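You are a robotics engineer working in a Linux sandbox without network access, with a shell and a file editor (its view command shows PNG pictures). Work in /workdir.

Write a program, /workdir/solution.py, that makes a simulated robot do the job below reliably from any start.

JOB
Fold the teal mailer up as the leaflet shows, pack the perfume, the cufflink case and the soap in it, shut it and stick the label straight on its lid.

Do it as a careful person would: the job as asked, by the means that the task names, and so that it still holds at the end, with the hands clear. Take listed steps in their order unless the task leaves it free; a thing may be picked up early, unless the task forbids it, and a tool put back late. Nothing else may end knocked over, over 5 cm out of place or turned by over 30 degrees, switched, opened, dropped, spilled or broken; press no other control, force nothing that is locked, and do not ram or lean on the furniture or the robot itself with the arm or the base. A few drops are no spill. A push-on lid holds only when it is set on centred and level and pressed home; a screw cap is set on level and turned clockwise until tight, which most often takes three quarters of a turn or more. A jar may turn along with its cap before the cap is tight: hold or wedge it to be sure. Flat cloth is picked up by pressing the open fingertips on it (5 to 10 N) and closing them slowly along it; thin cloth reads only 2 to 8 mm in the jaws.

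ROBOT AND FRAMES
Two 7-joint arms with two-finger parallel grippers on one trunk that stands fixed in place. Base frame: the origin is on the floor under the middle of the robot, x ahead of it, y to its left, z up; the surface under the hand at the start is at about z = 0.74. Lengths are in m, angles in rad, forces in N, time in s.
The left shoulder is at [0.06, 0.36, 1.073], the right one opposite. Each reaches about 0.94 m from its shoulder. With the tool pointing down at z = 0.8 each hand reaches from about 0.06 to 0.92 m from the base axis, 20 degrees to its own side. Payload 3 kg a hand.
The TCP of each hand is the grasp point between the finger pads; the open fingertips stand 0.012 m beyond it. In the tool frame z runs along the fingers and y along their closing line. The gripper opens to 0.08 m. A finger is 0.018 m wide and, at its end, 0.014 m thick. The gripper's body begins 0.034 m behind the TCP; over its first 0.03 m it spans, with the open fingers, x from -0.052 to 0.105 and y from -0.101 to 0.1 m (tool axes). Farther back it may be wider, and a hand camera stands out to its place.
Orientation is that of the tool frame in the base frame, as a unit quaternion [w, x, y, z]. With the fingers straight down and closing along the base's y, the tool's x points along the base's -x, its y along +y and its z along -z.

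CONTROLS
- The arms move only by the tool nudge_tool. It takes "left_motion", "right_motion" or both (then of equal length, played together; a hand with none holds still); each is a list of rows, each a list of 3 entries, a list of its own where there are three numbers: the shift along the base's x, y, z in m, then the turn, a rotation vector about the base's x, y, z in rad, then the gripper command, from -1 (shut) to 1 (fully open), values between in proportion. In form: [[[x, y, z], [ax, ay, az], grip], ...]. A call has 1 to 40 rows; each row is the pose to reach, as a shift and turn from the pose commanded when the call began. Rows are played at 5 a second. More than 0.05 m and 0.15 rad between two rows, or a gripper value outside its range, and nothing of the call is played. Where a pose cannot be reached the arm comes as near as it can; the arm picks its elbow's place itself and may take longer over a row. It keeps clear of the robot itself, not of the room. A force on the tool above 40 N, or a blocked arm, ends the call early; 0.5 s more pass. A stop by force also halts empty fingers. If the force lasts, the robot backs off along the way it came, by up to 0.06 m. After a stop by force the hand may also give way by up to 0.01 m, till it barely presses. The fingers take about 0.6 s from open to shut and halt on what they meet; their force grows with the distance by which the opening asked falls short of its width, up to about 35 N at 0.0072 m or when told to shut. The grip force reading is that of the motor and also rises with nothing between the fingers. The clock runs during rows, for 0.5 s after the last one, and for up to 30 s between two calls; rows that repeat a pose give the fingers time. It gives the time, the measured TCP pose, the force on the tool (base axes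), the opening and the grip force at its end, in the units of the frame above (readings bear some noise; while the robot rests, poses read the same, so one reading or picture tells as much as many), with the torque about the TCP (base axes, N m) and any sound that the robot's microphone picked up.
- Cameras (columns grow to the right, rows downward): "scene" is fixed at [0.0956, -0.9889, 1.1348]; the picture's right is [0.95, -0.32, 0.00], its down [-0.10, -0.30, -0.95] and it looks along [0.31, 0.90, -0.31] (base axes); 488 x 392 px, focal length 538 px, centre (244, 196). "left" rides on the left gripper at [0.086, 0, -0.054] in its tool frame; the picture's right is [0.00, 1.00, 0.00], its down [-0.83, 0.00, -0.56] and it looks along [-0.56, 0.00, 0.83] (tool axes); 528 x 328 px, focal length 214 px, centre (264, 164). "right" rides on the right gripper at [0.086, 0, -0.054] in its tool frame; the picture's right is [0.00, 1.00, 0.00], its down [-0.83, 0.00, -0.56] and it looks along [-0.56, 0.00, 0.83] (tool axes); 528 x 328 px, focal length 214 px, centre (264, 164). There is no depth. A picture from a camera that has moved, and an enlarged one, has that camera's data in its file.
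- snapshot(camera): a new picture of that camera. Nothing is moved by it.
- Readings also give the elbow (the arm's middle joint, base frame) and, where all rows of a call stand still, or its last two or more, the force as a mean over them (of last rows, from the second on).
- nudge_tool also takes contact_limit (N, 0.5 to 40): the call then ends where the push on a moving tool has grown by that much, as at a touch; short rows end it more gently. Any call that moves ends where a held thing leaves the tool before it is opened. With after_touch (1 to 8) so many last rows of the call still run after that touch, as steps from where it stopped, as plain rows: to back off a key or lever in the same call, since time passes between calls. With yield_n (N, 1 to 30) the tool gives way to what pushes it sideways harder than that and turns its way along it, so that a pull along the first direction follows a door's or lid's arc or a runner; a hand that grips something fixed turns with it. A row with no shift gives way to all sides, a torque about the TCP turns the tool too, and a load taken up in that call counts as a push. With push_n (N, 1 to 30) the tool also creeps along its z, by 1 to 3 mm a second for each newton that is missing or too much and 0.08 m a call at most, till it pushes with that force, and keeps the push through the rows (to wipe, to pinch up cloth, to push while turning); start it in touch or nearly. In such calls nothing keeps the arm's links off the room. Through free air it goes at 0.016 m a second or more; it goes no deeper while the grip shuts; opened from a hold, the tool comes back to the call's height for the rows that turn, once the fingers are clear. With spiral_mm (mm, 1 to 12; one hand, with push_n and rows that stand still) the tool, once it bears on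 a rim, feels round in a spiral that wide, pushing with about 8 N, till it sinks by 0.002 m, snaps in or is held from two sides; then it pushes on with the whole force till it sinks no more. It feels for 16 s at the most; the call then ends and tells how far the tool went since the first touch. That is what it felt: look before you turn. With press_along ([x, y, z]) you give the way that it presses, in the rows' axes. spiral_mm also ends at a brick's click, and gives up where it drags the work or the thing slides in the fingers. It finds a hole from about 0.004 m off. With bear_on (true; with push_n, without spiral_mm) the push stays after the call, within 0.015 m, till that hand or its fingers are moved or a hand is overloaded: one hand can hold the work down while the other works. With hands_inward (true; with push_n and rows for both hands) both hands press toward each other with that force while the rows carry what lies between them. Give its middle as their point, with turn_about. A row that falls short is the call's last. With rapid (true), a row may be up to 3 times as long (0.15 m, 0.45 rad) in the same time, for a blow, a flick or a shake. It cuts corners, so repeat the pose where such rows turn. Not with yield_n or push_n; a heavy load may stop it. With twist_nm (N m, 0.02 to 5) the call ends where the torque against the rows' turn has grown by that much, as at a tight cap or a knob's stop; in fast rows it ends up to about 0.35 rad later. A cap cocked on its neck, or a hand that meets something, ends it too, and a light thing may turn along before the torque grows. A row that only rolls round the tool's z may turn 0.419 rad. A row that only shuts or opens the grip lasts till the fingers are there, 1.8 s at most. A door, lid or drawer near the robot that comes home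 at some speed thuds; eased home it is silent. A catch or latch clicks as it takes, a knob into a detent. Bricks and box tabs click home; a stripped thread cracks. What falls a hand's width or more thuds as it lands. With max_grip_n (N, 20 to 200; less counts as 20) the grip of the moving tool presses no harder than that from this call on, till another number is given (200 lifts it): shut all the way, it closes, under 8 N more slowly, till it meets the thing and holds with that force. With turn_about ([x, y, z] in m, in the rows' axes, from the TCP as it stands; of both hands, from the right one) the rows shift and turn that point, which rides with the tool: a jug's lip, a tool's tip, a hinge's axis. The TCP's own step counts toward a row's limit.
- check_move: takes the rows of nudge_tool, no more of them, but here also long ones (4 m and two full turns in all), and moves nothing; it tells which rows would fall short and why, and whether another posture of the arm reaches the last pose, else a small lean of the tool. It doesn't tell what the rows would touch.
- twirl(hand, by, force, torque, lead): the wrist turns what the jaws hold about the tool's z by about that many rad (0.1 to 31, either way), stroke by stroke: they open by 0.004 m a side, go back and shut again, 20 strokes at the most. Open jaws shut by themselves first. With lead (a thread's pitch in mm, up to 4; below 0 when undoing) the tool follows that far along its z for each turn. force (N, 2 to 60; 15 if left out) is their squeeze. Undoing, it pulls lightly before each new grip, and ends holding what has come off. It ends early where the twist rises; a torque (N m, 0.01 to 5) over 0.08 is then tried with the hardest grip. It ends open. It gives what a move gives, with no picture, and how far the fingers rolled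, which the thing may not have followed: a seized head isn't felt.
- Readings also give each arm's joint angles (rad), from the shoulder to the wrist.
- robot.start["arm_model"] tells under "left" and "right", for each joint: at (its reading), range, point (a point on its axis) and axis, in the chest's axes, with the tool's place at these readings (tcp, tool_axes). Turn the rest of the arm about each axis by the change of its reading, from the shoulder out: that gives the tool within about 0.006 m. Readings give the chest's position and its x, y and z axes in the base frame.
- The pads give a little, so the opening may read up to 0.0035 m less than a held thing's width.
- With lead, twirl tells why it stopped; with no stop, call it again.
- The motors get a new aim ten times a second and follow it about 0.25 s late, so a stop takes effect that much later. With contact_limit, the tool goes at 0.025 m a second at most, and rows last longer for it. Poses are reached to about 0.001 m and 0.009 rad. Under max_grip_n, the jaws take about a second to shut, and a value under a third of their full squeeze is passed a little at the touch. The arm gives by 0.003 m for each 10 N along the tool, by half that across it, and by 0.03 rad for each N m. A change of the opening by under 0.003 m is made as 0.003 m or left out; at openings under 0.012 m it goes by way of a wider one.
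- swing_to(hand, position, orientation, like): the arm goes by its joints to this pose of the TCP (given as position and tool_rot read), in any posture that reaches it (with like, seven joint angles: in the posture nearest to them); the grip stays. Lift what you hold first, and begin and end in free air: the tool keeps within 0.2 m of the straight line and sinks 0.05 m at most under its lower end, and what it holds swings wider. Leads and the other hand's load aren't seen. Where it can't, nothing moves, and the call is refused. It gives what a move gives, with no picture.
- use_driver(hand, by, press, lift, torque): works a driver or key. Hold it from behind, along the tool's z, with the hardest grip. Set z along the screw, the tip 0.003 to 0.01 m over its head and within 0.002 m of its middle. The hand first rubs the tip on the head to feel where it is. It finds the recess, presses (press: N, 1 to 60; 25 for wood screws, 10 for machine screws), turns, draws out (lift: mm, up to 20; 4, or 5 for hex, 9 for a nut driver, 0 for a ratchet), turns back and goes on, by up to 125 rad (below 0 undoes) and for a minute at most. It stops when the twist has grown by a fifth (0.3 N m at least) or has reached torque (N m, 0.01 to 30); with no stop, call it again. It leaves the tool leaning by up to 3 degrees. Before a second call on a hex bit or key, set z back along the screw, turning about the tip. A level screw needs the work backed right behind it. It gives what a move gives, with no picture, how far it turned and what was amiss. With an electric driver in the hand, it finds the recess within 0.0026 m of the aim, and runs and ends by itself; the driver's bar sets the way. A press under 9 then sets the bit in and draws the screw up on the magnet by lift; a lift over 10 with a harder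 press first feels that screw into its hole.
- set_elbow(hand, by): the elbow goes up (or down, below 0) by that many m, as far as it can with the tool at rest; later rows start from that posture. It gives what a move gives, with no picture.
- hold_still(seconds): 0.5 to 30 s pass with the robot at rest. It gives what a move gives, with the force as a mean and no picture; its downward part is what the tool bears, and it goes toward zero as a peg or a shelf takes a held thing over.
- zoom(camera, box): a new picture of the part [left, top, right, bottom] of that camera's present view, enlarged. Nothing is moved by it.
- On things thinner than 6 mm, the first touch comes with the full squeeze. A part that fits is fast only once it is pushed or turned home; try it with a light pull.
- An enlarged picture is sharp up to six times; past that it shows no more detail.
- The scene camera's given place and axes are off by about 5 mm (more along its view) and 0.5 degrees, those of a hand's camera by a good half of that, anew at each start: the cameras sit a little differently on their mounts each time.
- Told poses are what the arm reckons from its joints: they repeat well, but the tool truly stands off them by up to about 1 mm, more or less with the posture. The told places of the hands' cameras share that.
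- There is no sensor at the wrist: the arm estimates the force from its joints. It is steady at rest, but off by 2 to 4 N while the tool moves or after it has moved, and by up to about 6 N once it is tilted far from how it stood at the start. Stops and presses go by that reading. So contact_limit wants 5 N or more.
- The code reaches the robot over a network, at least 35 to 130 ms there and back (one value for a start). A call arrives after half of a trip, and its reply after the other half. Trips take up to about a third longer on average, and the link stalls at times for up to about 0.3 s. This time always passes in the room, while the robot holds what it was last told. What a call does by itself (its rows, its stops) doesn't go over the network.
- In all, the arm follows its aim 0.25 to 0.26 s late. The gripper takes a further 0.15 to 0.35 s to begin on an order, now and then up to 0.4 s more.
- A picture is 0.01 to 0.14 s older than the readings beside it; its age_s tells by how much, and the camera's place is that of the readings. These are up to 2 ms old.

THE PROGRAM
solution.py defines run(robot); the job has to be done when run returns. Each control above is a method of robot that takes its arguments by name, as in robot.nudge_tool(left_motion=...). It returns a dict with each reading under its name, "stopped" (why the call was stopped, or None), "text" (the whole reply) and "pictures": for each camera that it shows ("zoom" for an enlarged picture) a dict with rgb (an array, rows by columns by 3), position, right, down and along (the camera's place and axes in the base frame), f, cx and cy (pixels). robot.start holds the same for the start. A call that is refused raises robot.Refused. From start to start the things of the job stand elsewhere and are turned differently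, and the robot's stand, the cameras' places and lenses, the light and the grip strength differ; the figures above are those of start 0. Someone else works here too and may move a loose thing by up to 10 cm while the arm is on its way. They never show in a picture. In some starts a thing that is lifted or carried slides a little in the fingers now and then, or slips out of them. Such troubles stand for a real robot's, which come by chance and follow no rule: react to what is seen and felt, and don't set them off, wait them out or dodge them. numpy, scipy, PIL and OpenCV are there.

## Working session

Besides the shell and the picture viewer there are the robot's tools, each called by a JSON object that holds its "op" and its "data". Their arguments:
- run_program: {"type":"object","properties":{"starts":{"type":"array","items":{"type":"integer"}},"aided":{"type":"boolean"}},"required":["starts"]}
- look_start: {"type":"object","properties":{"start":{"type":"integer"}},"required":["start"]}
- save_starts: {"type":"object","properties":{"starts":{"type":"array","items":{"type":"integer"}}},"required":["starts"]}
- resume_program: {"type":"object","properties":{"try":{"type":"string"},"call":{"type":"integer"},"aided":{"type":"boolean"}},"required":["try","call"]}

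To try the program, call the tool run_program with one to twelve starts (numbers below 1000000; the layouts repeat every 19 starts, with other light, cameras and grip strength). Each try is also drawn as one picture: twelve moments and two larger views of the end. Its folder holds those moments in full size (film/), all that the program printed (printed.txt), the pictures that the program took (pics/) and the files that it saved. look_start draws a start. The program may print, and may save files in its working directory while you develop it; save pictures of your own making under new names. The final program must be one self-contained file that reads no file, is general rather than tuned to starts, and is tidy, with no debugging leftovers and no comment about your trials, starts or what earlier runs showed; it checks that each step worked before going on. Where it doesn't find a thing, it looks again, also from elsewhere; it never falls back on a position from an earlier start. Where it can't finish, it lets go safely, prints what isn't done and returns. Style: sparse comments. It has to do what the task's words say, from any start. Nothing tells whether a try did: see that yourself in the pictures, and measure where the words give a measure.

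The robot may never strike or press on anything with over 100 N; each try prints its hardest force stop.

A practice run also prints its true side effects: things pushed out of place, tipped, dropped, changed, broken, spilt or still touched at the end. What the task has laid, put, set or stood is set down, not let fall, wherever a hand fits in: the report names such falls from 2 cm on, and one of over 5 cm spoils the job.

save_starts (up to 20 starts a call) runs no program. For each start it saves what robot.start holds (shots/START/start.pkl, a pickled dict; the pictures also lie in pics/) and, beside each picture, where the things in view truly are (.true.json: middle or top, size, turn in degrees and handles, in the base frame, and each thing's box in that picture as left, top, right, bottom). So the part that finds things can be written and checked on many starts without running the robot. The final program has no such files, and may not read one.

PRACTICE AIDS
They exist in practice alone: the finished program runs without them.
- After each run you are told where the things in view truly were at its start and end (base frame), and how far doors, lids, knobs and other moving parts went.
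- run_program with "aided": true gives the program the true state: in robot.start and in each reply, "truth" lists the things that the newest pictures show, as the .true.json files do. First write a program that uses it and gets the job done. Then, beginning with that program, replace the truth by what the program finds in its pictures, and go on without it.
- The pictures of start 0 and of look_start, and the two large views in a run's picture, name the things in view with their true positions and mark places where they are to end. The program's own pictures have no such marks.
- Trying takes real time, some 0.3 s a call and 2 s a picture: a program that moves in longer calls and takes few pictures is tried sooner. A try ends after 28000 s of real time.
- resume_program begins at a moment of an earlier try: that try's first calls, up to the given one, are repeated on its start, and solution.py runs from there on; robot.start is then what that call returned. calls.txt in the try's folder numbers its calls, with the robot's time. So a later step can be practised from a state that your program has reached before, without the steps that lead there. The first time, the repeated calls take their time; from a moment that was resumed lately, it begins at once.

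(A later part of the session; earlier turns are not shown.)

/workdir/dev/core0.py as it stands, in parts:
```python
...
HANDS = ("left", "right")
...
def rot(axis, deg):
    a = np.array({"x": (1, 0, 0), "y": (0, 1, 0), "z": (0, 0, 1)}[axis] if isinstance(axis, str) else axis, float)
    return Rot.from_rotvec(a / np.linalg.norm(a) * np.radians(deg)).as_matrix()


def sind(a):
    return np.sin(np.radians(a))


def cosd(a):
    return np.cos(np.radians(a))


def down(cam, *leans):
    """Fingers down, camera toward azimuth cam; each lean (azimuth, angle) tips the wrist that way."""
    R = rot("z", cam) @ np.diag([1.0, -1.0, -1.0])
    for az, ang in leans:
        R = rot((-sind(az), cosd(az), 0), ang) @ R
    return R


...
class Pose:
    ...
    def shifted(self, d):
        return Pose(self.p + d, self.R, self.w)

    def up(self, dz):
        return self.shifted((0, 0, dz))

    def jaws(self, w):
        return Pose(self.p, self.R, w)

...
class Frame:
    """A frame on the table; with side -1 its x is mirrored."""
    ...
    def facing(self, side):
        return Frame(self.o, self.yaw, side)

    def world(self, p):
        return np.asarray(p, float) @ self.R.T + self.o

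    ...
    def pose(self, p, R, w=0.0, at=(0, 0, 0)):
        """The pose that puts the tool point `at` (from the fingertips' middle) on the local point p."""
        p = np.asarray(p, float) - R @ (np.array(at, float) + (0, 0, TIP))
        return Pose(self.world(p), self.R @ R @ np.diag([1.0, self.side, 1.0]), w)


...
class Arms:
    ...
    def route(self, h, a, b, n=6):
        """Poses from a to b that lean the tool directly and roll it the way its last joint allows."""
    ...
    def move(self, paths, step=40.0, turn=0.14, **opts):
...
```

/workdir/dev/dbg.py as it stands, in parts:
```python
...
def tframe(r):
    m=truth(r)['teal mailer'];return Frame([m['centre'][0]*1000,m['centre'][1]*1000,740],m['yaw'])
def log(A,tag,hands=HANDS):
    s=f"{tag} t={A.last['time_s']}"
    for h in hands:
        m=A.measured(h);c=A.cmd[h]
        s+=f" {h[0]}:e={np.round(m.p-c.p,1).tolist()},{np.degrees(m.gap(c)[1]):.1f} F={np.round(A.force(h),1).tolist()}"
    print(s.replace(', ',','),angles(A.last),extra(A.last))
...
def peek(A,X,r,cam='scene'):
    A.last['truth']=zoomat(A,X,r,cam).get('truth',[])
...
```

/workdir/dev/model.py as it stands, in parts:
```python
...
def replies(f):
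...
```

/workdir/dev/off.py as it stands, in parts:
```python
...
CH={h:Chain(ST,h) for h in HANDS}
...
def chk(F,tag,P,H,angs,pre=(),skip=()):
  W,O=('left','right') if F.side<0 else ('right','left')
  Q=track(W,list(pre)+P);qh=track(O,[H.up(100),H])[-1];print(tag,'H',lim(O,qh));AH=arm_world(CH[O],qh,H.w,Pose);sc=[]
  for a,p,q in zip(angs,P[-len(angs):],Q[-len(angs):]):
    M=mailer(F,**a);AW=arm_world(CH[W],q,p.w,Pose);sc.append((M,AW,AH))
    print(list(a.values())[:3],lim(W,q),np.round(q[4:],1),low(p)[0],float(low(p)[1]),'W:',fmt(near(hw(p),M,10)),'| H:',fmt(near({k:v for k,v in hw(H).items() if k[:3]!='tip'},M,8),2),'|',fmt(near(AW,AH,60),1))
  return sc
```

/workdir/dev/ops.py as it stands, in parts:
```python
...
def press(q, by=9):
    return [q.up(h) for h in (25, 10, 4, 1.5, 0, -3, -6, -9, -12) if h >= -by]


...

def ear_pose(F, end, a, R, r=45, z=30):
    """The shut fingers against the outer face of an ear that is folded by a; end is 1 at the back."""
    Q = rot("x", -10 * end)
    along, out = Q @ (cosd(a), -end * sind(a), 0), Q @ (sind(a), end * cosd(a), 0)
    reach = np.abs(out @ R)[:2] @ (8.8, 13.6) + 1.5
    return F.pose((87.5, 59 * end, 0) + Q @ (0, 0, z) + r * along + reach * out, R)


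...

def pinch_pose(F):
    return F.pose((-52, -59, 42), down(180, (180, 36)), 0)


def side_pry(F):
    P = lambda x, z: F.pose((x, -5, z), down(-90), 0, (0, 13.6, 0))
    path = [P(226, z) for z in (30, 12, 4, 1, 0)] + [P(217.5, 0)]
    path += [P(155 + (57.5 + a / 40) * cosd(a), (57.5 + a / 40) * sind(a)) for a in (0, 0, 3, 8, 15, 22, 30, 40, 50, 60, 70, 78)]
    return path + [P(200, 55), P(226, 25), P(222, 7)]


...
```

View /tmp/maps.png

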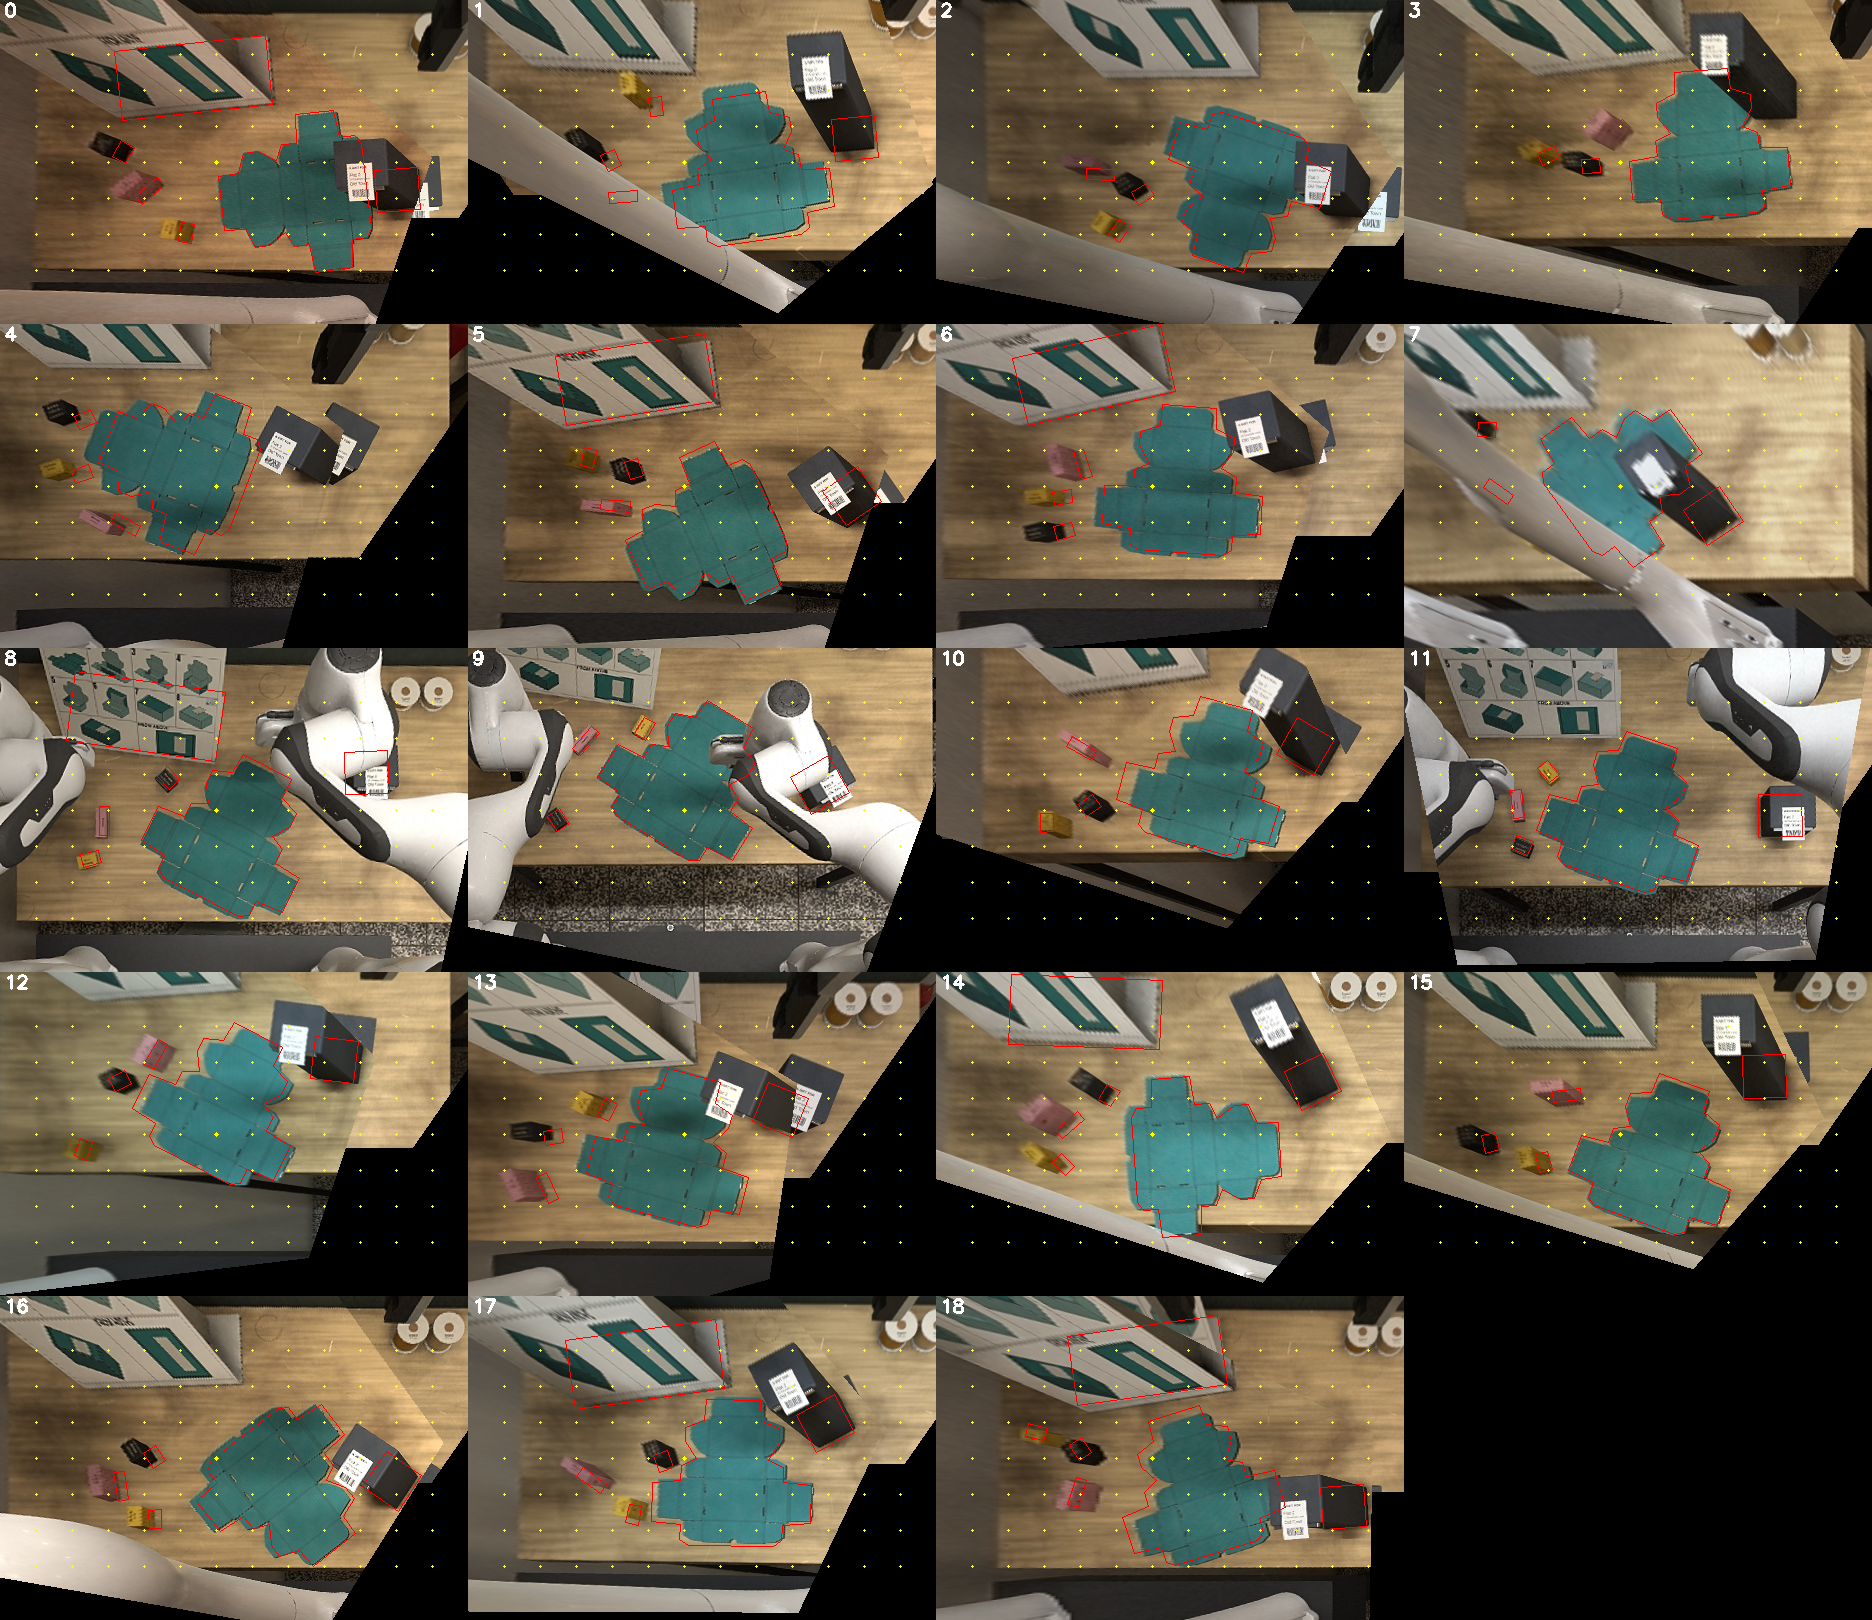

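View /workdir/runs/026_start6/film.png

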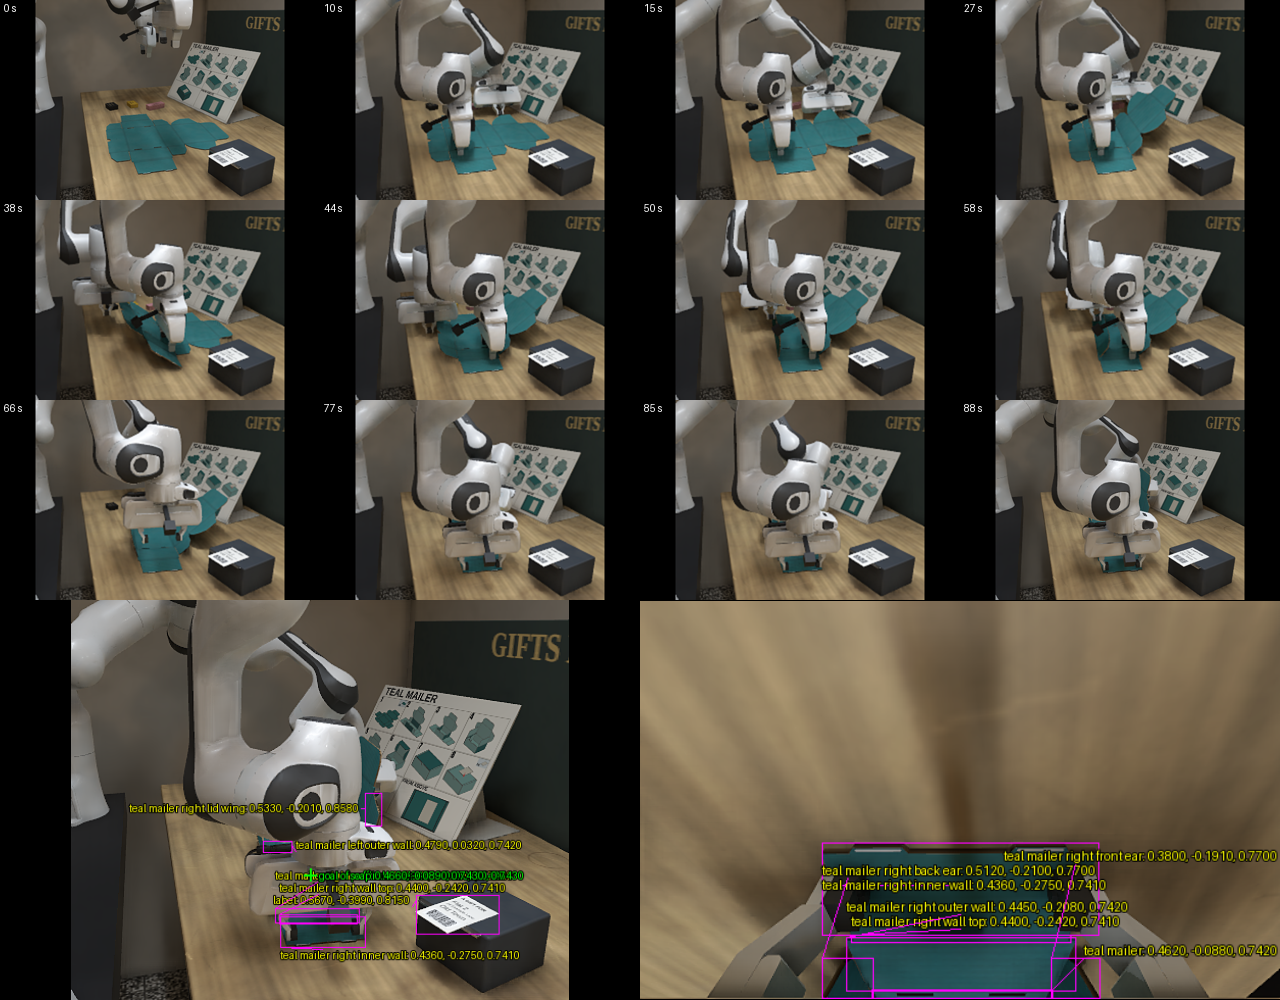

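```bash
cd /workdir; python3 - <<'E'
s=open('dev/ops.py').read()
a=s.index('def ear_pose');b=s.index('def pinch_pose')
s=s[:a]+'''EARS = {1: ((-30, 44, 0, 0, 42), (0, 42, 0, 0, 43), (20, 42, 0, 0, 44), (40, 42, 0, 0, 45), (58, 42, -12, 0, 42), (74, 42, -38, 0, 30),
            (88, 42, -66, 0, 15), (102, 43, -84, 0, 8), (116, 44, -90, -45, 8), (128, 46, -90, -65, 11), (139, 48, -90, -75, 14)),
        -1: ((-32, 44, -125, 0, 0), (0, 40, -125, -45, 8), (20, 40, -122, -40, 10), (40, 40, -118, -30, 10), (58, 40, -112, -20, 10),
             (74, 39, -106, -10, 10), (88, 39, -100, 0, 10), (102, 39, -94, 0, 10), (116, 41, -88, 10, 10), (128, 43, -84, 20, 10),
             (139, 45, -80, 30, 10))}


def ear_path(F, end):
    """One corner of the shut fingers swings an ear in; end is 1 at the back and -1 at the front."""
    Q = rot("x", -11 * end)
    path = []
    for a, r, cam, az, lean in EARS[end]:
        p = (87.5, 59 * end, 0) + Q @ (r * cosd(a) + 1.5 * sind(a), end * (1.5 * cosd(a) - r * sind(a)), 33)
        path.append(F.pose(p, down(cam, (az, lean)), 0, (-8, 13.6, 0)))
    return path


'''+s[b:]
open('dev/ops.py','w').write(s)
E
cat > /tmp/t.py <<'E'
from off import *
exec(open('/workdir/dev/ops.py').read())
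F=Frame((470,0,740),-90,-1)
H=F.pose((-203,0,3),down(180),76)
for end,n in((1,'RBE'),(-1,'RFE')):
    Q = rot("x", -11 * end)
    for a, r, cam, az, lean in EARS[end]:
        print(a,np.round(-(Q@(sind(a),end*cosd(a),0))@down(cam,(az,lean)),2),end=';')
    print()
    sc=chk(F,n,ear_path(F,end),H,[{n:max(0,min(136,r[0])),'FW':79,'BW':79,'RLW':22,**({'RBE':70} if end<0 else {})} for r in EARS[end]],pre=[F.pose((260,60,130),down(-90))])
E
./py /tmp/t.py
```

```text
-30 [ 0.26  0.85 -0.46];0 [-0.13  0.98 -0.14];20 [-0.37  0.92  0.11];40 [-0.56  0.75  0.35];58 [-0.57  0.65  0.49];74 [-0.51  0.74  0.44];88 [-0.36  0.9   0.25];102 [-0.3   0.94  0.18];116 [-0.42  0.88  0.21];128 [-0.57  0.77  0.28];139 [-0.68  0.64  0.35];
RBE H j4:0.49
[0, 79, 79] j2:0.79 [ 0.2  0.2 -1.8] cam 7.7 W:  | H:  | 
[0, 79, 79] j4:0.72 [ 0.2  0.2 -1.8] cam 9.9 W: tip-/RBE:-2 fin-/RBE:1 | H:  | 
[20, 79, 79] j4:0.67 [ 0.2  0.2 -1.8] cam 10.7 W: tip-/RBE:0 fin-/RBE:1 | H:  | 
[40, 79, 79] j4:0.63 [ 0.2  0.1 -1.8] cam 11.2 W: tip-/RBE:1 cw/RLW:4 fin-/RBE:5 | H:  | 
[58, 79, 79] j4:0.61 [ 0.3  0.1 -1.7] cam 16.5 W: cw/RLW:-5 tip-/RBE:1 fin-/RBE:8 tip+/RBE:10 | H:  | 
[74, 79, 79] j4:0.61 [ 0.6  0.1 -1.2] tip+ 26.3 W: cw/RLW:-15 tip-/RBE:1 fin-/RBE:6 | H:  | 
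[88, 79, 79] j4:0.62 [ 0.5  0.2 -0.4] tip+ 32.6 W: cw/RLW:-14 tip-/RBE:0 fin-/RBE:3 l7/RLW:8 | H:  | 
[102, 79, 79] j4:0.64 [0.4 0.3 0.1] tip+ 36.5 W: cw/RLW:-8 tip-/RBE:0 fin-/RBE:2 cw/LID:9 | H:  | 
[116, 79, 79] j4:0.62 [0.4 0.2 0.3] tip+ 36.1 W: tip-/RBE:0 cw/RLW:2 fin-/RBE:3 | H:  | 
[128, 79, 79] j4:0.61 [0.3 0.1 0.4] tip+ 35.0 W: tip-/RBE:0 fin-/RBE:4 cw/RLW:7 | H:  | 
[136, 79, 79] j6:0.61 [0.3 0.  0.4] tip+ 33.8 W: tip-/RBE:-2 fin-/RBE:4 tip+/RBE:7 | H:  | 
-32 [-0.99  0.04 -0.16];0 [-0.81  0.58 -0.09];20 [-0.6   0.8  -0.03];40 [-0.36  0.93  0.02];58 [-0.16  0.98  0.07];74 [0.   0.99 0.12];88 [0.14 0.98 0.17];102 [0.27 0.94 0.21];116 [0.39 0.88 0.25];128 [0.51 0.81 0.28];139 [0.6  0.74 0.3 ];
RFE H j4:0.49
[0, 79, 79] j4:0.29 [-0.2  0.1  1.4] tip+ 27.7 W:  | H:  | 
[0, 79, 79] j4:0.27 [-0.2 -0.1  1.3] tip+ 28.1 W: fin-/RFE:-2 tip-/RFE:-2 tip+/RFE:6 | H:  | 
[20, 79, 79] j4:0.29 [-0.2 -0.1  1.3] tip+ 29.8 W: fin-/RFE:-2 tip-/RFE:-1 | H:  | 
[40, 79, 79] j4:0.34 [-0.3 -0.   1.2] tip+ 32.3 W: fin-/RFE:-1 tip-/RFE:0 | H:  | 
[58, 79, 79] j4:0.38 [-0.3  0.   1.1] tip+ 34.0 W: fin-/RFE:-0 tip-/RFE:0 | H:  | 
[74, 79, 79] j4:0.42 [-0.3  0.1  1. ] tip+ 34.8 W: fin-/RFE:-1 tip-/RFE:0 | H:  | 
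[88, 79, 79] j4:0.46 [-0.3  0.1  0.9] tip+ 35.3 W: fin-/RFE:-3 tip-/RFE:-2 | H:  | 
[102, 79, 79] j4:0.48 [-0.4  0.2  0.9] tip+ 35.1 W: tip-/RFE:-4 fin-/RFE:-4 tip+/RFE:9 | H:  | 
[116, 79, 79] j4:0.51 [-0.4  0.2  0.8] tip+ 35.0 W: tip-/RFE:-6 fin-/RFE:-5 tip+/RFE:6 | H:  | 
[128, 79, 79] j4:0.54 [-0.4  0.3  0.7] tip+ 34.6 W: tip-/RFE:-8 fin-/RFE:-5 tip+/RFE:3 | H:  | 
[136, 79, 79] j4:0.56 [-0.4  0.3  0.7] tip+ 34.0 W: tip-/RFE:-11 fin-/RFE:-6 tip+/RFE:-1 fin+/RFE:9 | H:  | 
```

```bash
cd /workdir; python3 - <<'E'
s=open('dev/ops.py').read()
a=s.index('EARS = ');b=s.index('def ear_path')
s=s[:a]+'''EARS = {1: ((-30, 44, 0, 0, 42), (0, 42, 0, 0, 43), (20, 42, 0, 0, 44), (40, 42, 0, 0, 45), (58, 42, -6, -5, 45), (74, 42, -22, -15, 42),
            (88, 42, -40, -25, 34), (102, 43, -58, -35, 24), (116, 44, -72, -45, 18), (128, 46, -84, -55, 15), (139, 48, -90, -65, 15)),
        -1: ((-32, 44, -100, 0, 0), (0, 40, -100, -70, 10), (20, 40, -100, -60, 12), (40, 40, -100, -45, 12), (58, 40, -96, -30, 12),
             (74, 39, -90, -15, 12), (88, 39, -82, 0, 12), (102, 39, -72, 10, 12), (116, 41, -62, 20, 12), (128, 43, -54, 30, 12),
             (139, 45, -48, 40, 12))}


'''+s[b:]
open('dev/ops.py','w').write(s)
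E
./py /tmp/t.py
```

```text
-30 [ 0.26  0.85 -0.46];0 [-0.13  0.98 -0.14];20 [-0.37  0.92  0.11];40 [-0.56  0.75  0.35];58 [-0.63  0.6   0.49];74 [-0.61  0.59  0.54];88 [-0.6   0.63  0.49];102 [-0.6   0.68  0.41];116 [-0.62  0.69  0.37];128 [-0.63  0.69  0.36];139 [-0.68  0.63  0.38];
RBE H j4:0.49
[0, 79, 79] j2:0.79 [ 0.2  0.2 -1.8] cam 7.7 W:  | H:  | 
[0, 79, 79] j4:0.72 [ 0.2  0.2 -1.8] cam 9.9 W: tip-/RBE:-2 fin-/RBE:1 | H:  | 
[20, 79, 79] j4:0.67 [ 0.2  0.2 -1.8] cam 10.7 W: tip-/RBE:0 fin-/RBE:1 | H:  | 
[40, 79, 79] j4:0.63 [ 0.2  0.1 -1.8] cam 11.2 W: tip-/RBE:1 cw/RLW:4 fin-/RBE:5 | H:  | 
[58, 79, 79] j6:0.58 [ 0.3  0.  -1.8] cam 12.6 W: cw/RLW:-1 tip-/RBE:1 fin-/RBE:8 tip+/RBE:9 | H:  | 
[74, 79, 79] j6:0.35 [ 0.4 -0.2 -1.6] cam 18.1 W: tip-/RBE:1 cw/RLW:4 fin-/RBE:8 tip+/RBE:9 | H:  | 
[88, 79, 79] j6:0.21 [ 0.7 -0.4 -1.4] tip+ 28.8 W: tip-/RBE:1 cw/RLW:6 fin-/RBE:8 tip+/RBE:9 | H:  | 
[102, 79, 79] j6:0.29 [ 1.1 -0.3 -1.2] tip+ 31.2 W: tip-/RBE:0 cw/RLW:6 fin-/RBE:6 tip+/RBE:10 | H:  | 
[116, 79, 79] j6:0.55 [ 1.2 -0.  -0.8] tip+ 32.6 W: tip-/RBE:0 fin-/RBE:5 cw/RLW:6 tip+/RBE:10 | H:  | 
[128, 79, 79] j6:0.63 [ 1.   0.1 -0.3] tip+ 33.1 W: tip-/RBE:0 fin-/RBE:5 cw/RLW:7 tip+/RBE:10 | H:  | 
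[136, 79, 79] j6:0.65 [ 0.9  0.1 -0.1] tip+ 32.5 W: tip-/RBE:-2 fin-/RBE:4 tip+/RBE:7 cw/RLW:9 | H:  | 
-32 [-0.91 -0.38 -0.16];0 [-0.98  0.18 -0.03];20 [-0.86  0.51  0.03];40 [-0.63  0.77  0.06];58 [-0.43  0.9   0.11];74 [-0.27  0.95  0.16];88 [-0.17  0.96  0.2 ];102 [-0.1   0.96  0.25];116 [-0.04  0.96  0.29];128 [0.03 0.95 0.32];139 [0.11 0.93 0.34];
RFE H j4:0.49
[0, 79, 79] j4:0.30 [-0.2  0.1  1. ] tip+ 27.7 W:  | H:  | 
[0, 79, 79] j4:0.27 [-0.4 -0.1  1.1] tip+ 27.8 W: fin-/RFE:-2 tip-/RFE:-1 tip+/RFE:2 fin+/RFE:9 | H:  | 
[20, 79, 79] j4:0.28 [-0.4 -0.2  1.1] tip+ 29.0 W: fin-/RFE:-1 tip-/RFE:-0 tip+/RFE:7 | H:  | 
[40, 79, 79] j4:0.33 [-0.5 -0.1  1.1] tip+ 30.9 W: fin-/RFE:-1 tip-/RFE:0 | H:  | 
[58, 79, 79] j4:0.38 [-0.5 -0.   1. ] tip+ 32.4 W: fin-/RFE:0 tip-/RFE:0 | H:  | 
[74, 79, 79] j4:0.43 [-0.6  0.1  0.9] tip+ 33.3 W: tip-/RFE:0 fin-/RFE:1 | H:  | 
[88, 79, 79] j4:0.48 [-0.6  0.1  0.8] tip+ 33.9 W: tip-/RFE:0 fin-/RFE:2 | H:  | 
[102, 79, 79] j4:0.52 [-0.6  0.2  0.6] tip+ 33.8 W: tip-/RFE:0 fin-/RFE:3 | H:  | 
[116, 79, 79] j4:0.56 [-0.6  0.3  0.5] tip+ 33.6 W: tip-/RFE:0 fin-/RFE:3 | H:  | 
[128, 79, 79] j4:0.60 [-0.6  0.4  0.3] tip+ 33.1 W: tip-/RFE:-0 fin-/RFE:3 | H:  | 
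[136, 79, 79] j4:0.63 [-0.7  0.4  0.3] tip+ 32.5 W: tip-/RFE:-3 fin-/RFE:0 body/RLW:5 tip+/RFE:9 | H:  | 
```

```bash
cd /workdir; cat > dev/e3.py <<'E'
def ears(A,F,W):
    P=ear_path(F,1);out=F.R@(30,0,50)
    A.move({W:A.route(W,A.cmd[W],P[0].shifted(out))+P[:1]})
    for i,j in((1,4),(4,8),(8,11)): A.move({W:P[i:j]},step=12);log(A,f'be{j}',[W])
    A.move({W:P[-1:]*6+[P[-2].up(15),P[-3].up(40),P[-4].up(45)]});log(A,'rel',[W])
    P=ear_path(F,-1)
    A.move({W:[P[0].up(55),P[0]]})
    for i,j in((1,4),(4,8),(8,11)): A.move({W:P[i:j]},step=12);log(A,f'fe{j}',[W])
    A.move({W:P[-1:]*6+[P[-2].up(15),P[-3].up(45)]});log(A,'rel')
def main(A,robot):
    W,H='left','right'
    F=tframe(robot.start).facing(-1)
    A.move({H:A.cmd[H].up(40)});h=F.pose((-203,0,3),down(180),76)
    A.move({H:press(h),W:A.route(W,A.cmd[W],F.pose((260,60,130),down(-90)))})
    ears(A,F,W)
    A.move({H:[h,h.up(90)]})
    W,H=H,W;F=tframe(A.last);g=pinch_pose(F);o=g.shifted(F.R@(0,-8,0))
    A.move({H:A.route(H,A.cmd[H],o.jaws(36).up(45))+[o.jaws(36),o,o,o,o,g]});log(A,'pinch')
    peek(A,F.world((0,0,30)),120)
    F=Frame((440,-20,740),-90);g=pinch_pose(F)
    A.move({H:[g,g.up(-1.5),g.up(-3)]},step=15);log(A,'drag')
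    F=tframe(A.last)
    ears(A,F,W)
    P=side_pry(F)
    A.move({W:P[0].up(60)});log(A,'up')
    peek(A,F.world((60,0,30)),120)
E
./mk dev/ops.py dev/e3.py
```

```text
(no output)
```

{"op": "resume_program", "data": {"try": "026_start6", "call": 52, "aided": true}}

```text
start 6: the program ran to its end; ended at 144 s after 26 calls; force stops 0; side effects: gift mailer front is still touched; gift mailer right front ear is still touched; picture: runs/028_start6/film.png
truly, at the start (base frame, m): teal mailer middle [0.433, -0.085, 0.741], turned -94.0 degrees; perfume middle [0.56, 0.192, 0.751], turned -163.0 degrees; teal mailer inside top [0.437, -0.085, 0.743], turned -94.0 degrees; cufflink case middle [0.374, 0.243, 0.75], turned 105.0 degrees; soap middle [0.468, 0.248, 0.749], turned 98.0 degrees; label middle [0.567, -0.399, 0.815], turned -77.0 degrees; teal mailer left inner wall middle [0.446, 0.104, 0.741], turned to 0.0 degrees (shut 90.0, open 0.0); teal mailer left wall top middle [0.443, 0.071, 0.741], turned to 0.0 degrees (shut 90.0, open 0.0); teal mailer left back ear middle [0.528, 0.023, 0.741], turned to 0.0 degrees (shut 90.0, open 0.0); teal mailer left outer wall middle [0.441, 0.037, 0.741], turned to -0.0 degrees (shut 90.0, open 0.0); leaflet middle [0.808, 0.16, 0.873], turned -77.0 degrees; teal mailer right back ear middle [0.513, -0.204, 0.741], turned to 0.0 degrees (shut 90.0, open 0.0); teal mailer right outer wall middle [0.425, -0.206, 0.741], turned to -0.0 degrees (shut 90.0, open 0.0); teal mailer right wall top middle [0.422, -0.24, 0.741], turned to 0.0 degrees (shut 90.0, open 0.0); teal mailer left lid wing middle [0.618, 0.005, 0.741], turned to 0.0 degrees (shut 90.0, open 0.0); teal mailer right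 inner wall middle [0.42, -0.273, 0.741], turned to 0.0 degrees (shut 90.0, open 0.0)
truly, at the end (base frame, m): teal mailer middle [0.442, -0.018, 0.742], turned -90.0 degrees; teal mailer inside top [0.446, -0.018, 0.743], turned -90.0 degrees; cufflink case middle [0.374, 0.243, 0.75], turned 105.0 degrees; soap middle [0.468, 0.248, 0.749], turned 98.0 degrees; label middle [0.567, -0.399, 0.815], turned -77.0 degrees; teal mailer right front ear middle [0.397, -0.083, 0.771], turned to 146.0 degrees (shut 90.0, open 0.0); teal mailer left front ear middle [0.408, 0.077, 0.771], turned to 73.5 degrees (shut 90.0, open 0.0); teal mailer front wall middle [0.383, -0.018, 0.772], turned to 89.8 degrees (shut 90.0, open 0.0); teal mailer right outer wall middle [0.442, -0.139, 0.742], turned to 0.1 degrees (shut 90.0, open 0.0); teal mailer right back ear middle [0.49, -0.113, 0.779], turned to 73.3 degrees (shut 90.0, open 0.0); teal mailer right wall top middle [0.441, -0.173, 0.742], turned to -0.1 degrees (shut 90.0, open 0.0); teal mailer left outer wall middle [0.442, 0.104, 0.742], turned to 0.1 degrees (shut 90.0, open 0.0); teal mailer left back ear middle [0.49, 0.077, 0.778], turned to 72.3 degrees (shut 90.0, open 0.0); teal mailer right inner wall middle [0.441, -0.207, 0.742], turned to 0.1 degrees (shut 90.0, open 0.0); teal mailer left wall top middle [0.442, 0.137, 0.742], turned to 0.0 degrees (shut 90.0, open 0.0); teal mailer back wall middle [0.514, -0.018, 0.769], turned to 65.1 degrees (shut 90.0, open 0.0)
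truly, parts that move: teal mailer left inner wall turns from 90 (shut) to 0 (open) degrees: 0 at the start, 0 to 0 on the way, 0 at the end; teal mailer left wall top turns from 90 (shut) to 0 (open) degrees: 0 at the start, 0 to 0 on the way, 0 at the end; teal mailer left back ear turns from 90 (shut) to 0 (open) degrees: 0 at the start, -1.3 to 136.6 on the way, 72.3 at the end; teal mailer left outer wall turns from 90 (shut) to 0 (open) degrees: -0 at the start, -0 to 0.1 on the way, 0.1 at the end; teal mailer right back ear turns from 90 (shut) to 0 (open) degrees: 0 at the start, -1.3 to 136.5 on the way, 73.3 at the end; teal mailer right outer wall turns from 90 (shut) to 0 (open) degrees: -0 at the start, -0.1 to 0.5 on the way, 0.1 at the end; teal mailer right wall top turns from 90 (shut) to 0 (open) degrees: 0 at the start, -0.2 to 0 on the way, -0.1 at the end; teal mailer left lid wing turns from 90 (shut) to 0 (open) degrees: 0 at the start, 0 to 22.4 on the way, 22.2 at the end
resync right [-0.1  0.4 -9.5]
be4 t=97.7 l:e=[-0.4,-0.8,-0.4],0.2 F=[2.3,0.1,0.2] LBE=38 LLW=22 RBE=-1 BW=82 LID=1 M=[462, -88, 742],-98.0,0 
be8 t=100.2 l:e=[-0.6,-1.0,-0.3],0.6 F=[1.3,0.3,-0.5] LBE=102 LLW=22 BW=77 RBE=-1 FW=74 M=[462, -88, 742],-98.0,0 
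be11 t=101.8 l:e=[-0.4,-0.7,0.3],0.1 F=[0.5,0.6,-0.5] LBE=137 BW=72 LLW=22 RBE=-1 FW=74 M=[462, -88, 742],-98.0,0 
rel t=104.8 l:e=[-0.8,-0.3,0.0],0.7 F=[2.1,0.3,-0.5] LBE=73 LLW=22 RBE=-1 BW=64 FW=74 M=[462, -88, 742],-98.0,0 
resync left [-1.2 -0.7 -0.2]
fe4 t=108.8 l:e=[0.3,-0.1,0.2],0.4 F=[-1.1,0.5,-0.9] LFE=36 LBE=73 RBE=-1 FW=83 LLW=22 BW=64 M=[463, -88, 742],-98.0,0 
fe8 t=110.8 l:e=[0.8,0.0,0.6],0.4 F=[-0.8,-0.2,-0.8] LFE=101 LBE=73 FW=78 RBE=-1 BW=64 LLW=22 M=[463, -88, 742],-98.0,0 
fe11 t=112.4 l:e=[0.5,0.2,0.2],0.5 F=[0.6,-0.2,1.6] LFE=138 FW=74 LBE=73 RBE=-1 BW=64 LLW=22 M=[463, -88, 742],-98.0,0 
rel t=114.8 l:e=[0.4,-0.1,-0.2],0.4 F=[-0.6,-0.4,0.0] r:e=[-0.3,0.2,8.5],0.2 F=[-5.7,-2.9,25.3] LFE=74 LBE=72 RBE=-1 FW=68 LLW=22 BW=64 M=[463, -88, 742],-98.0,0 
pinch t=121.3 l:e=[0.8,-0.3,1.4],0.3 F=[-0.3,2.7,7.5] r:e=[-0.5,0.0,0.7],0.3 F=[-0.9,-0.8,0.3] LFE=74 FW=90 LBE=72 RBE=-1 BW=66 LLW=22 M=[464, -87, 742],-98.0,0 
drag t=123.5 l:e=[1.6,-0.4,4.3],0.5 F=[1.2,0.1,16.4] r:e=[-0.4,0.1,0.7],0.3 F=[-0.9,-0.7,0.4] LFE=74 FW=90 LBE=72 BW=65 LLW=22 M=[442, -19, 741],-90.0,0 
be4 t=127.5 r:e=[-0.5,-0.1,1.0],0.5 F=[0.0,1.5,0.0] RBE=37 LFE=74 FW=90 LBE=72 BW=82 M=[441, -19, 742],-90.0,1 
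resync right [-0.4 -0.2  1.6]
be8 t=130.2 r:e=[0.0,0.0,0.0],0.0 F=[-0.7,-0.9,0.9] RBE=101 LFE=74 FW=90 LBE=72 BW=78 M=[442, -18, 742],-90.0,0 
be11 t=131.9 r:e=[-0.5,0.2,-0.7],0.2 F=[-1.1,-0.4,0.5] RBE=136 LFE=74 FW=90 BW=74 LBE=72 LID=-1 M=[442, -18, 742],-90.0,0 
rel t=135.7 r:e=[0.3,1.1,-1.3],0.3 F=[-1.2,0.9,1.5] LFE=74 RBE=73 FW=90 LBE=72 BW=65 M=[442, -18, 742],-90.0,0 
resync right [-0.8  0.5 -1.2]
fe4 t=140.0 r:e=[1.0,0.5,0.5],0.3 F=[-3.3,0.2,-0.4] RFE=30 LFE=74 FW=90 RBE=73 LBE=72 BW=65 M=[443, -17, 741],-89.0,0 
fe8 t=142.0 r:e=[0.8,0.4,0.7],0.4 F=[-0.6,-0.9,1.0] RFE=103 LFE=74 FW=90 RBE=73 LBE=72 BW=65 M=[442, -18, 742],-90.0,0 
resync right [ 1.1 -3.9 -0.1]
TROUBLE call 26 right hand out of reach, approached as far as the arm can: row 5 (row 5: joint 5, 6 at its end (1 is at the shoulder); short by 0.004 m and 0.052 rad)
```

```bash
cd /workdir; cat > /tmp/t2.py <<'E'
from off import *
for h in HANDS: print(h,np.round(CH[h].range,2).tolist())
for d in replies('runs/028_start6/replies.txt'):
    if 'right_joint angles' in d: print(d['n'],d['time_s'],np.round(d['left_joint angles'],1),np.round(d['right_joint angles'],1))
print(d['text'])
E
./py /tmp/t2.py; tail -5 runs/028_start6/calls.txt
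```

```text
left [[-2.86, 2.86], [-1.73, 1.73], [-2.86, 2.86], [0.1, 3.04], [-2.86, 2.86], [-0.58, 3.12], [-3.65, 2.08]]
right [[-2.86, 2.86], [-1.73, 1.73], [-2.86, 2.86], [0.1, 3.04], [-2.86, 2.86], [-0.58, 3.12], [-3.65, 2.08]]
1 88.7 [-0.6  1.1  0.9  1.9  0.4  0.8  1. ] [-0.2  0.3  0.2  2.7 -0.4  0.2 -1. ]
2 92.2 [-0.4  0.4  0.8  2.3 -0.4  0.6  0.5] [-0.   0.4  0.1  2.7 -0.5  0.1 -0.9]
3 95.8 [-0.6  1.3  1.   2.  -0.7  0.4 -1.1] [-0.   0.4  0.1  2.7 -0.5  0.1 -0.9]
4 97.7 [-0.7  1.3  1.   2.2 -0.7  0.3 -1.1] [-0.   0.4  0.1  2.7 -0.5  0.1 -0.9]
5 100.2 [ 0.2  0.6  0.4  2.4 -0.1 -0.1 -0.1] [-0.   0.4  0.1  2.7 -0.5  0.1 -0.9]
6 101.8 [ 0.9  0.6 -0.1  2.2  0.2  0.1  0.4] [-0.   0.4  0.1  2.7 -0.5  0.1 -0.9]
7 104.8 [ 0.1  0.5  0.5  2.4  0.1 -0.1 -0.3] [-0.   0.4  0.1  2.7 -0.5  0.1 -0.9]
8 107.0 [ 0.9  0.3 -0.1  2.6  0.1  0.2  0.7] [-0.   0.4  0.1  2.7 -0.5  0.1 -0.9]
9 108.8 [ 0.6  0.4  0.1  2.6  0.1 -0.   0.6] [-0.   0.4  0.1  2.7 -0.5  0.1 -0.9]
10 110.8 [ 0.2  0.5  0.4  2.4 -0.   0.3  0.2] [-0.   0.4  0.1  2.7 -0.5  0.1 -0.9]
11 112.4 [ 0.2  0.6  0.5  2.2 -0.1  0.4 -0.1] [-0.   0.4  0.1  2.7 -0.5  0.1 -0.9]
12 114.8 [0.1 0.4 0.5 2.3 0.  0.4 0. ] [-0.   0.4  0.1  2.7 -0.5  0.1 -0.9]
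13 116.3 [0.1 0.4 0.5 2.3 0.  0.4 0. ] [-0.3  0.   0.5  2.8 -0.   0.3 -1.2]
14 121.3 [-0.3  0.8  0.9  2.5 -0.3 -0.1 -1.1] [-0.3  0.   0.5  2.8 -0.   0.3 -1.2]
17 123.5 [-0.4  0.7  0.9  2.7 -0.3 -0.3 -1.1] [-0.3  0.   0.5  2.8 -0.   0.3 -1.2]
18 125.7 [-0.4  0.7  0.9  2.7 -0.3 -0.3 -1.1] [-0.5  0.7  0.8  2.3  0.8  0.3 -2.3]
19 127.5 [-0.4  0.7  0.9  2.7 -0.3 -0.3 -1.1] [-0.7  0.8  1.   2.4  0.9  0.2 -2.4]
20 130.2 [-0.4  0.7  0.9  2.7 -0.3 -0.3 -1.1] [-0.5  0.9  1.1  2.5  1.2 -0.5 -1.5]
21 131.9 [-0.4  0.7  0.9  2.7 -0.3 -0.3 -1.1] [ 0.1  0.7  0.8  2.2  1.8 -0.5 -1.2]
22 135.7 [-0.4  0.7  0.9  2.7 -0.3 -0.3 -1.1] [-0.2  0.5  0.9  2.4  1.8 -0.2 -1.9]
23 137.9 [-0.4  0.7  0.9  2.7 -0.3 -0.3 -1.1] [ 0.1  0.6  0.7  2.4  2.3 -0.5 -1.4]
24 140.0 [-0.4  0.7  0.9  2.7 -0.2 -0.3 -1.1] [ 0.1  0.4  0.7  2.5  1.8 -0.3 -1. ]
25 142.0 [-0.4  0.7  0.9  2.7 -0.3 -0.3 -1.1] [-0.2  0.8  1.   2.2  2.2 -0.6 -2.1]
26 143.6 [-0.4  0.7  0.9  2.7 -0.3 -0.3 -1.1] [ 0.1  0.7  0.6  2.   2.9 -0.6 -3.1]
26 nudge_tool
time_s: 143.6
left_position: [0.3826, 0.0397, 0.7927]
left_tool_rot: [0.219, 0.674, 0.672, -0.217]
left_wrist_force: [-0.7, 2.8, 14.5]
left_ft_torque: [0.26, 0.12, 0.16]
left_width: 0.0029
left_grasp_force: 39.5
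left_joint angles: [-0.398, 0.74, 0.859, 2.684, -0.255, -0.271, -1.065]
left_elbow: [0.3168, 0.401, 1.2699]
right_position: [0.4125, -0.0946, 0.7874]
right_tool_rot: [-0.024, -0.337, 0.936, 0.099]
right_wrist_force: [0.9, -1.0, 0.2]
right_ft_torque: [-0.01, 0.13, 0.22]
right_width: 0.0
right_grasp_force: 30.2
right_joint angles: [0.101, 0.73, 0.552, 1.95, 2.855, -0.571, -3.054]
right_elbow: [0.3172, -0.2898, 1.262]
right hand out of reach, approached as far as the arm can: row 5 (row 5: joint 5, 6 at its end (1 is at the shoulder); short by 0.004 m and 0.052 rad)
right joints allow a turn about the tool's z of: [5.061, -0.698]
chest position: [-0.0002, -0.0002, 1.073]
chest axes: [[1.0, 0.0, 0.0002], [0.0, 1.0, 0.0], [-0.0002, 0.0, 1.0]]

74 135.7 s nudge_tool
75 137.9 s nudge_tool
76 140.0 s nudge_tool
77 142.0 s nudge_tool
78 143.6 s nudge_tool
```

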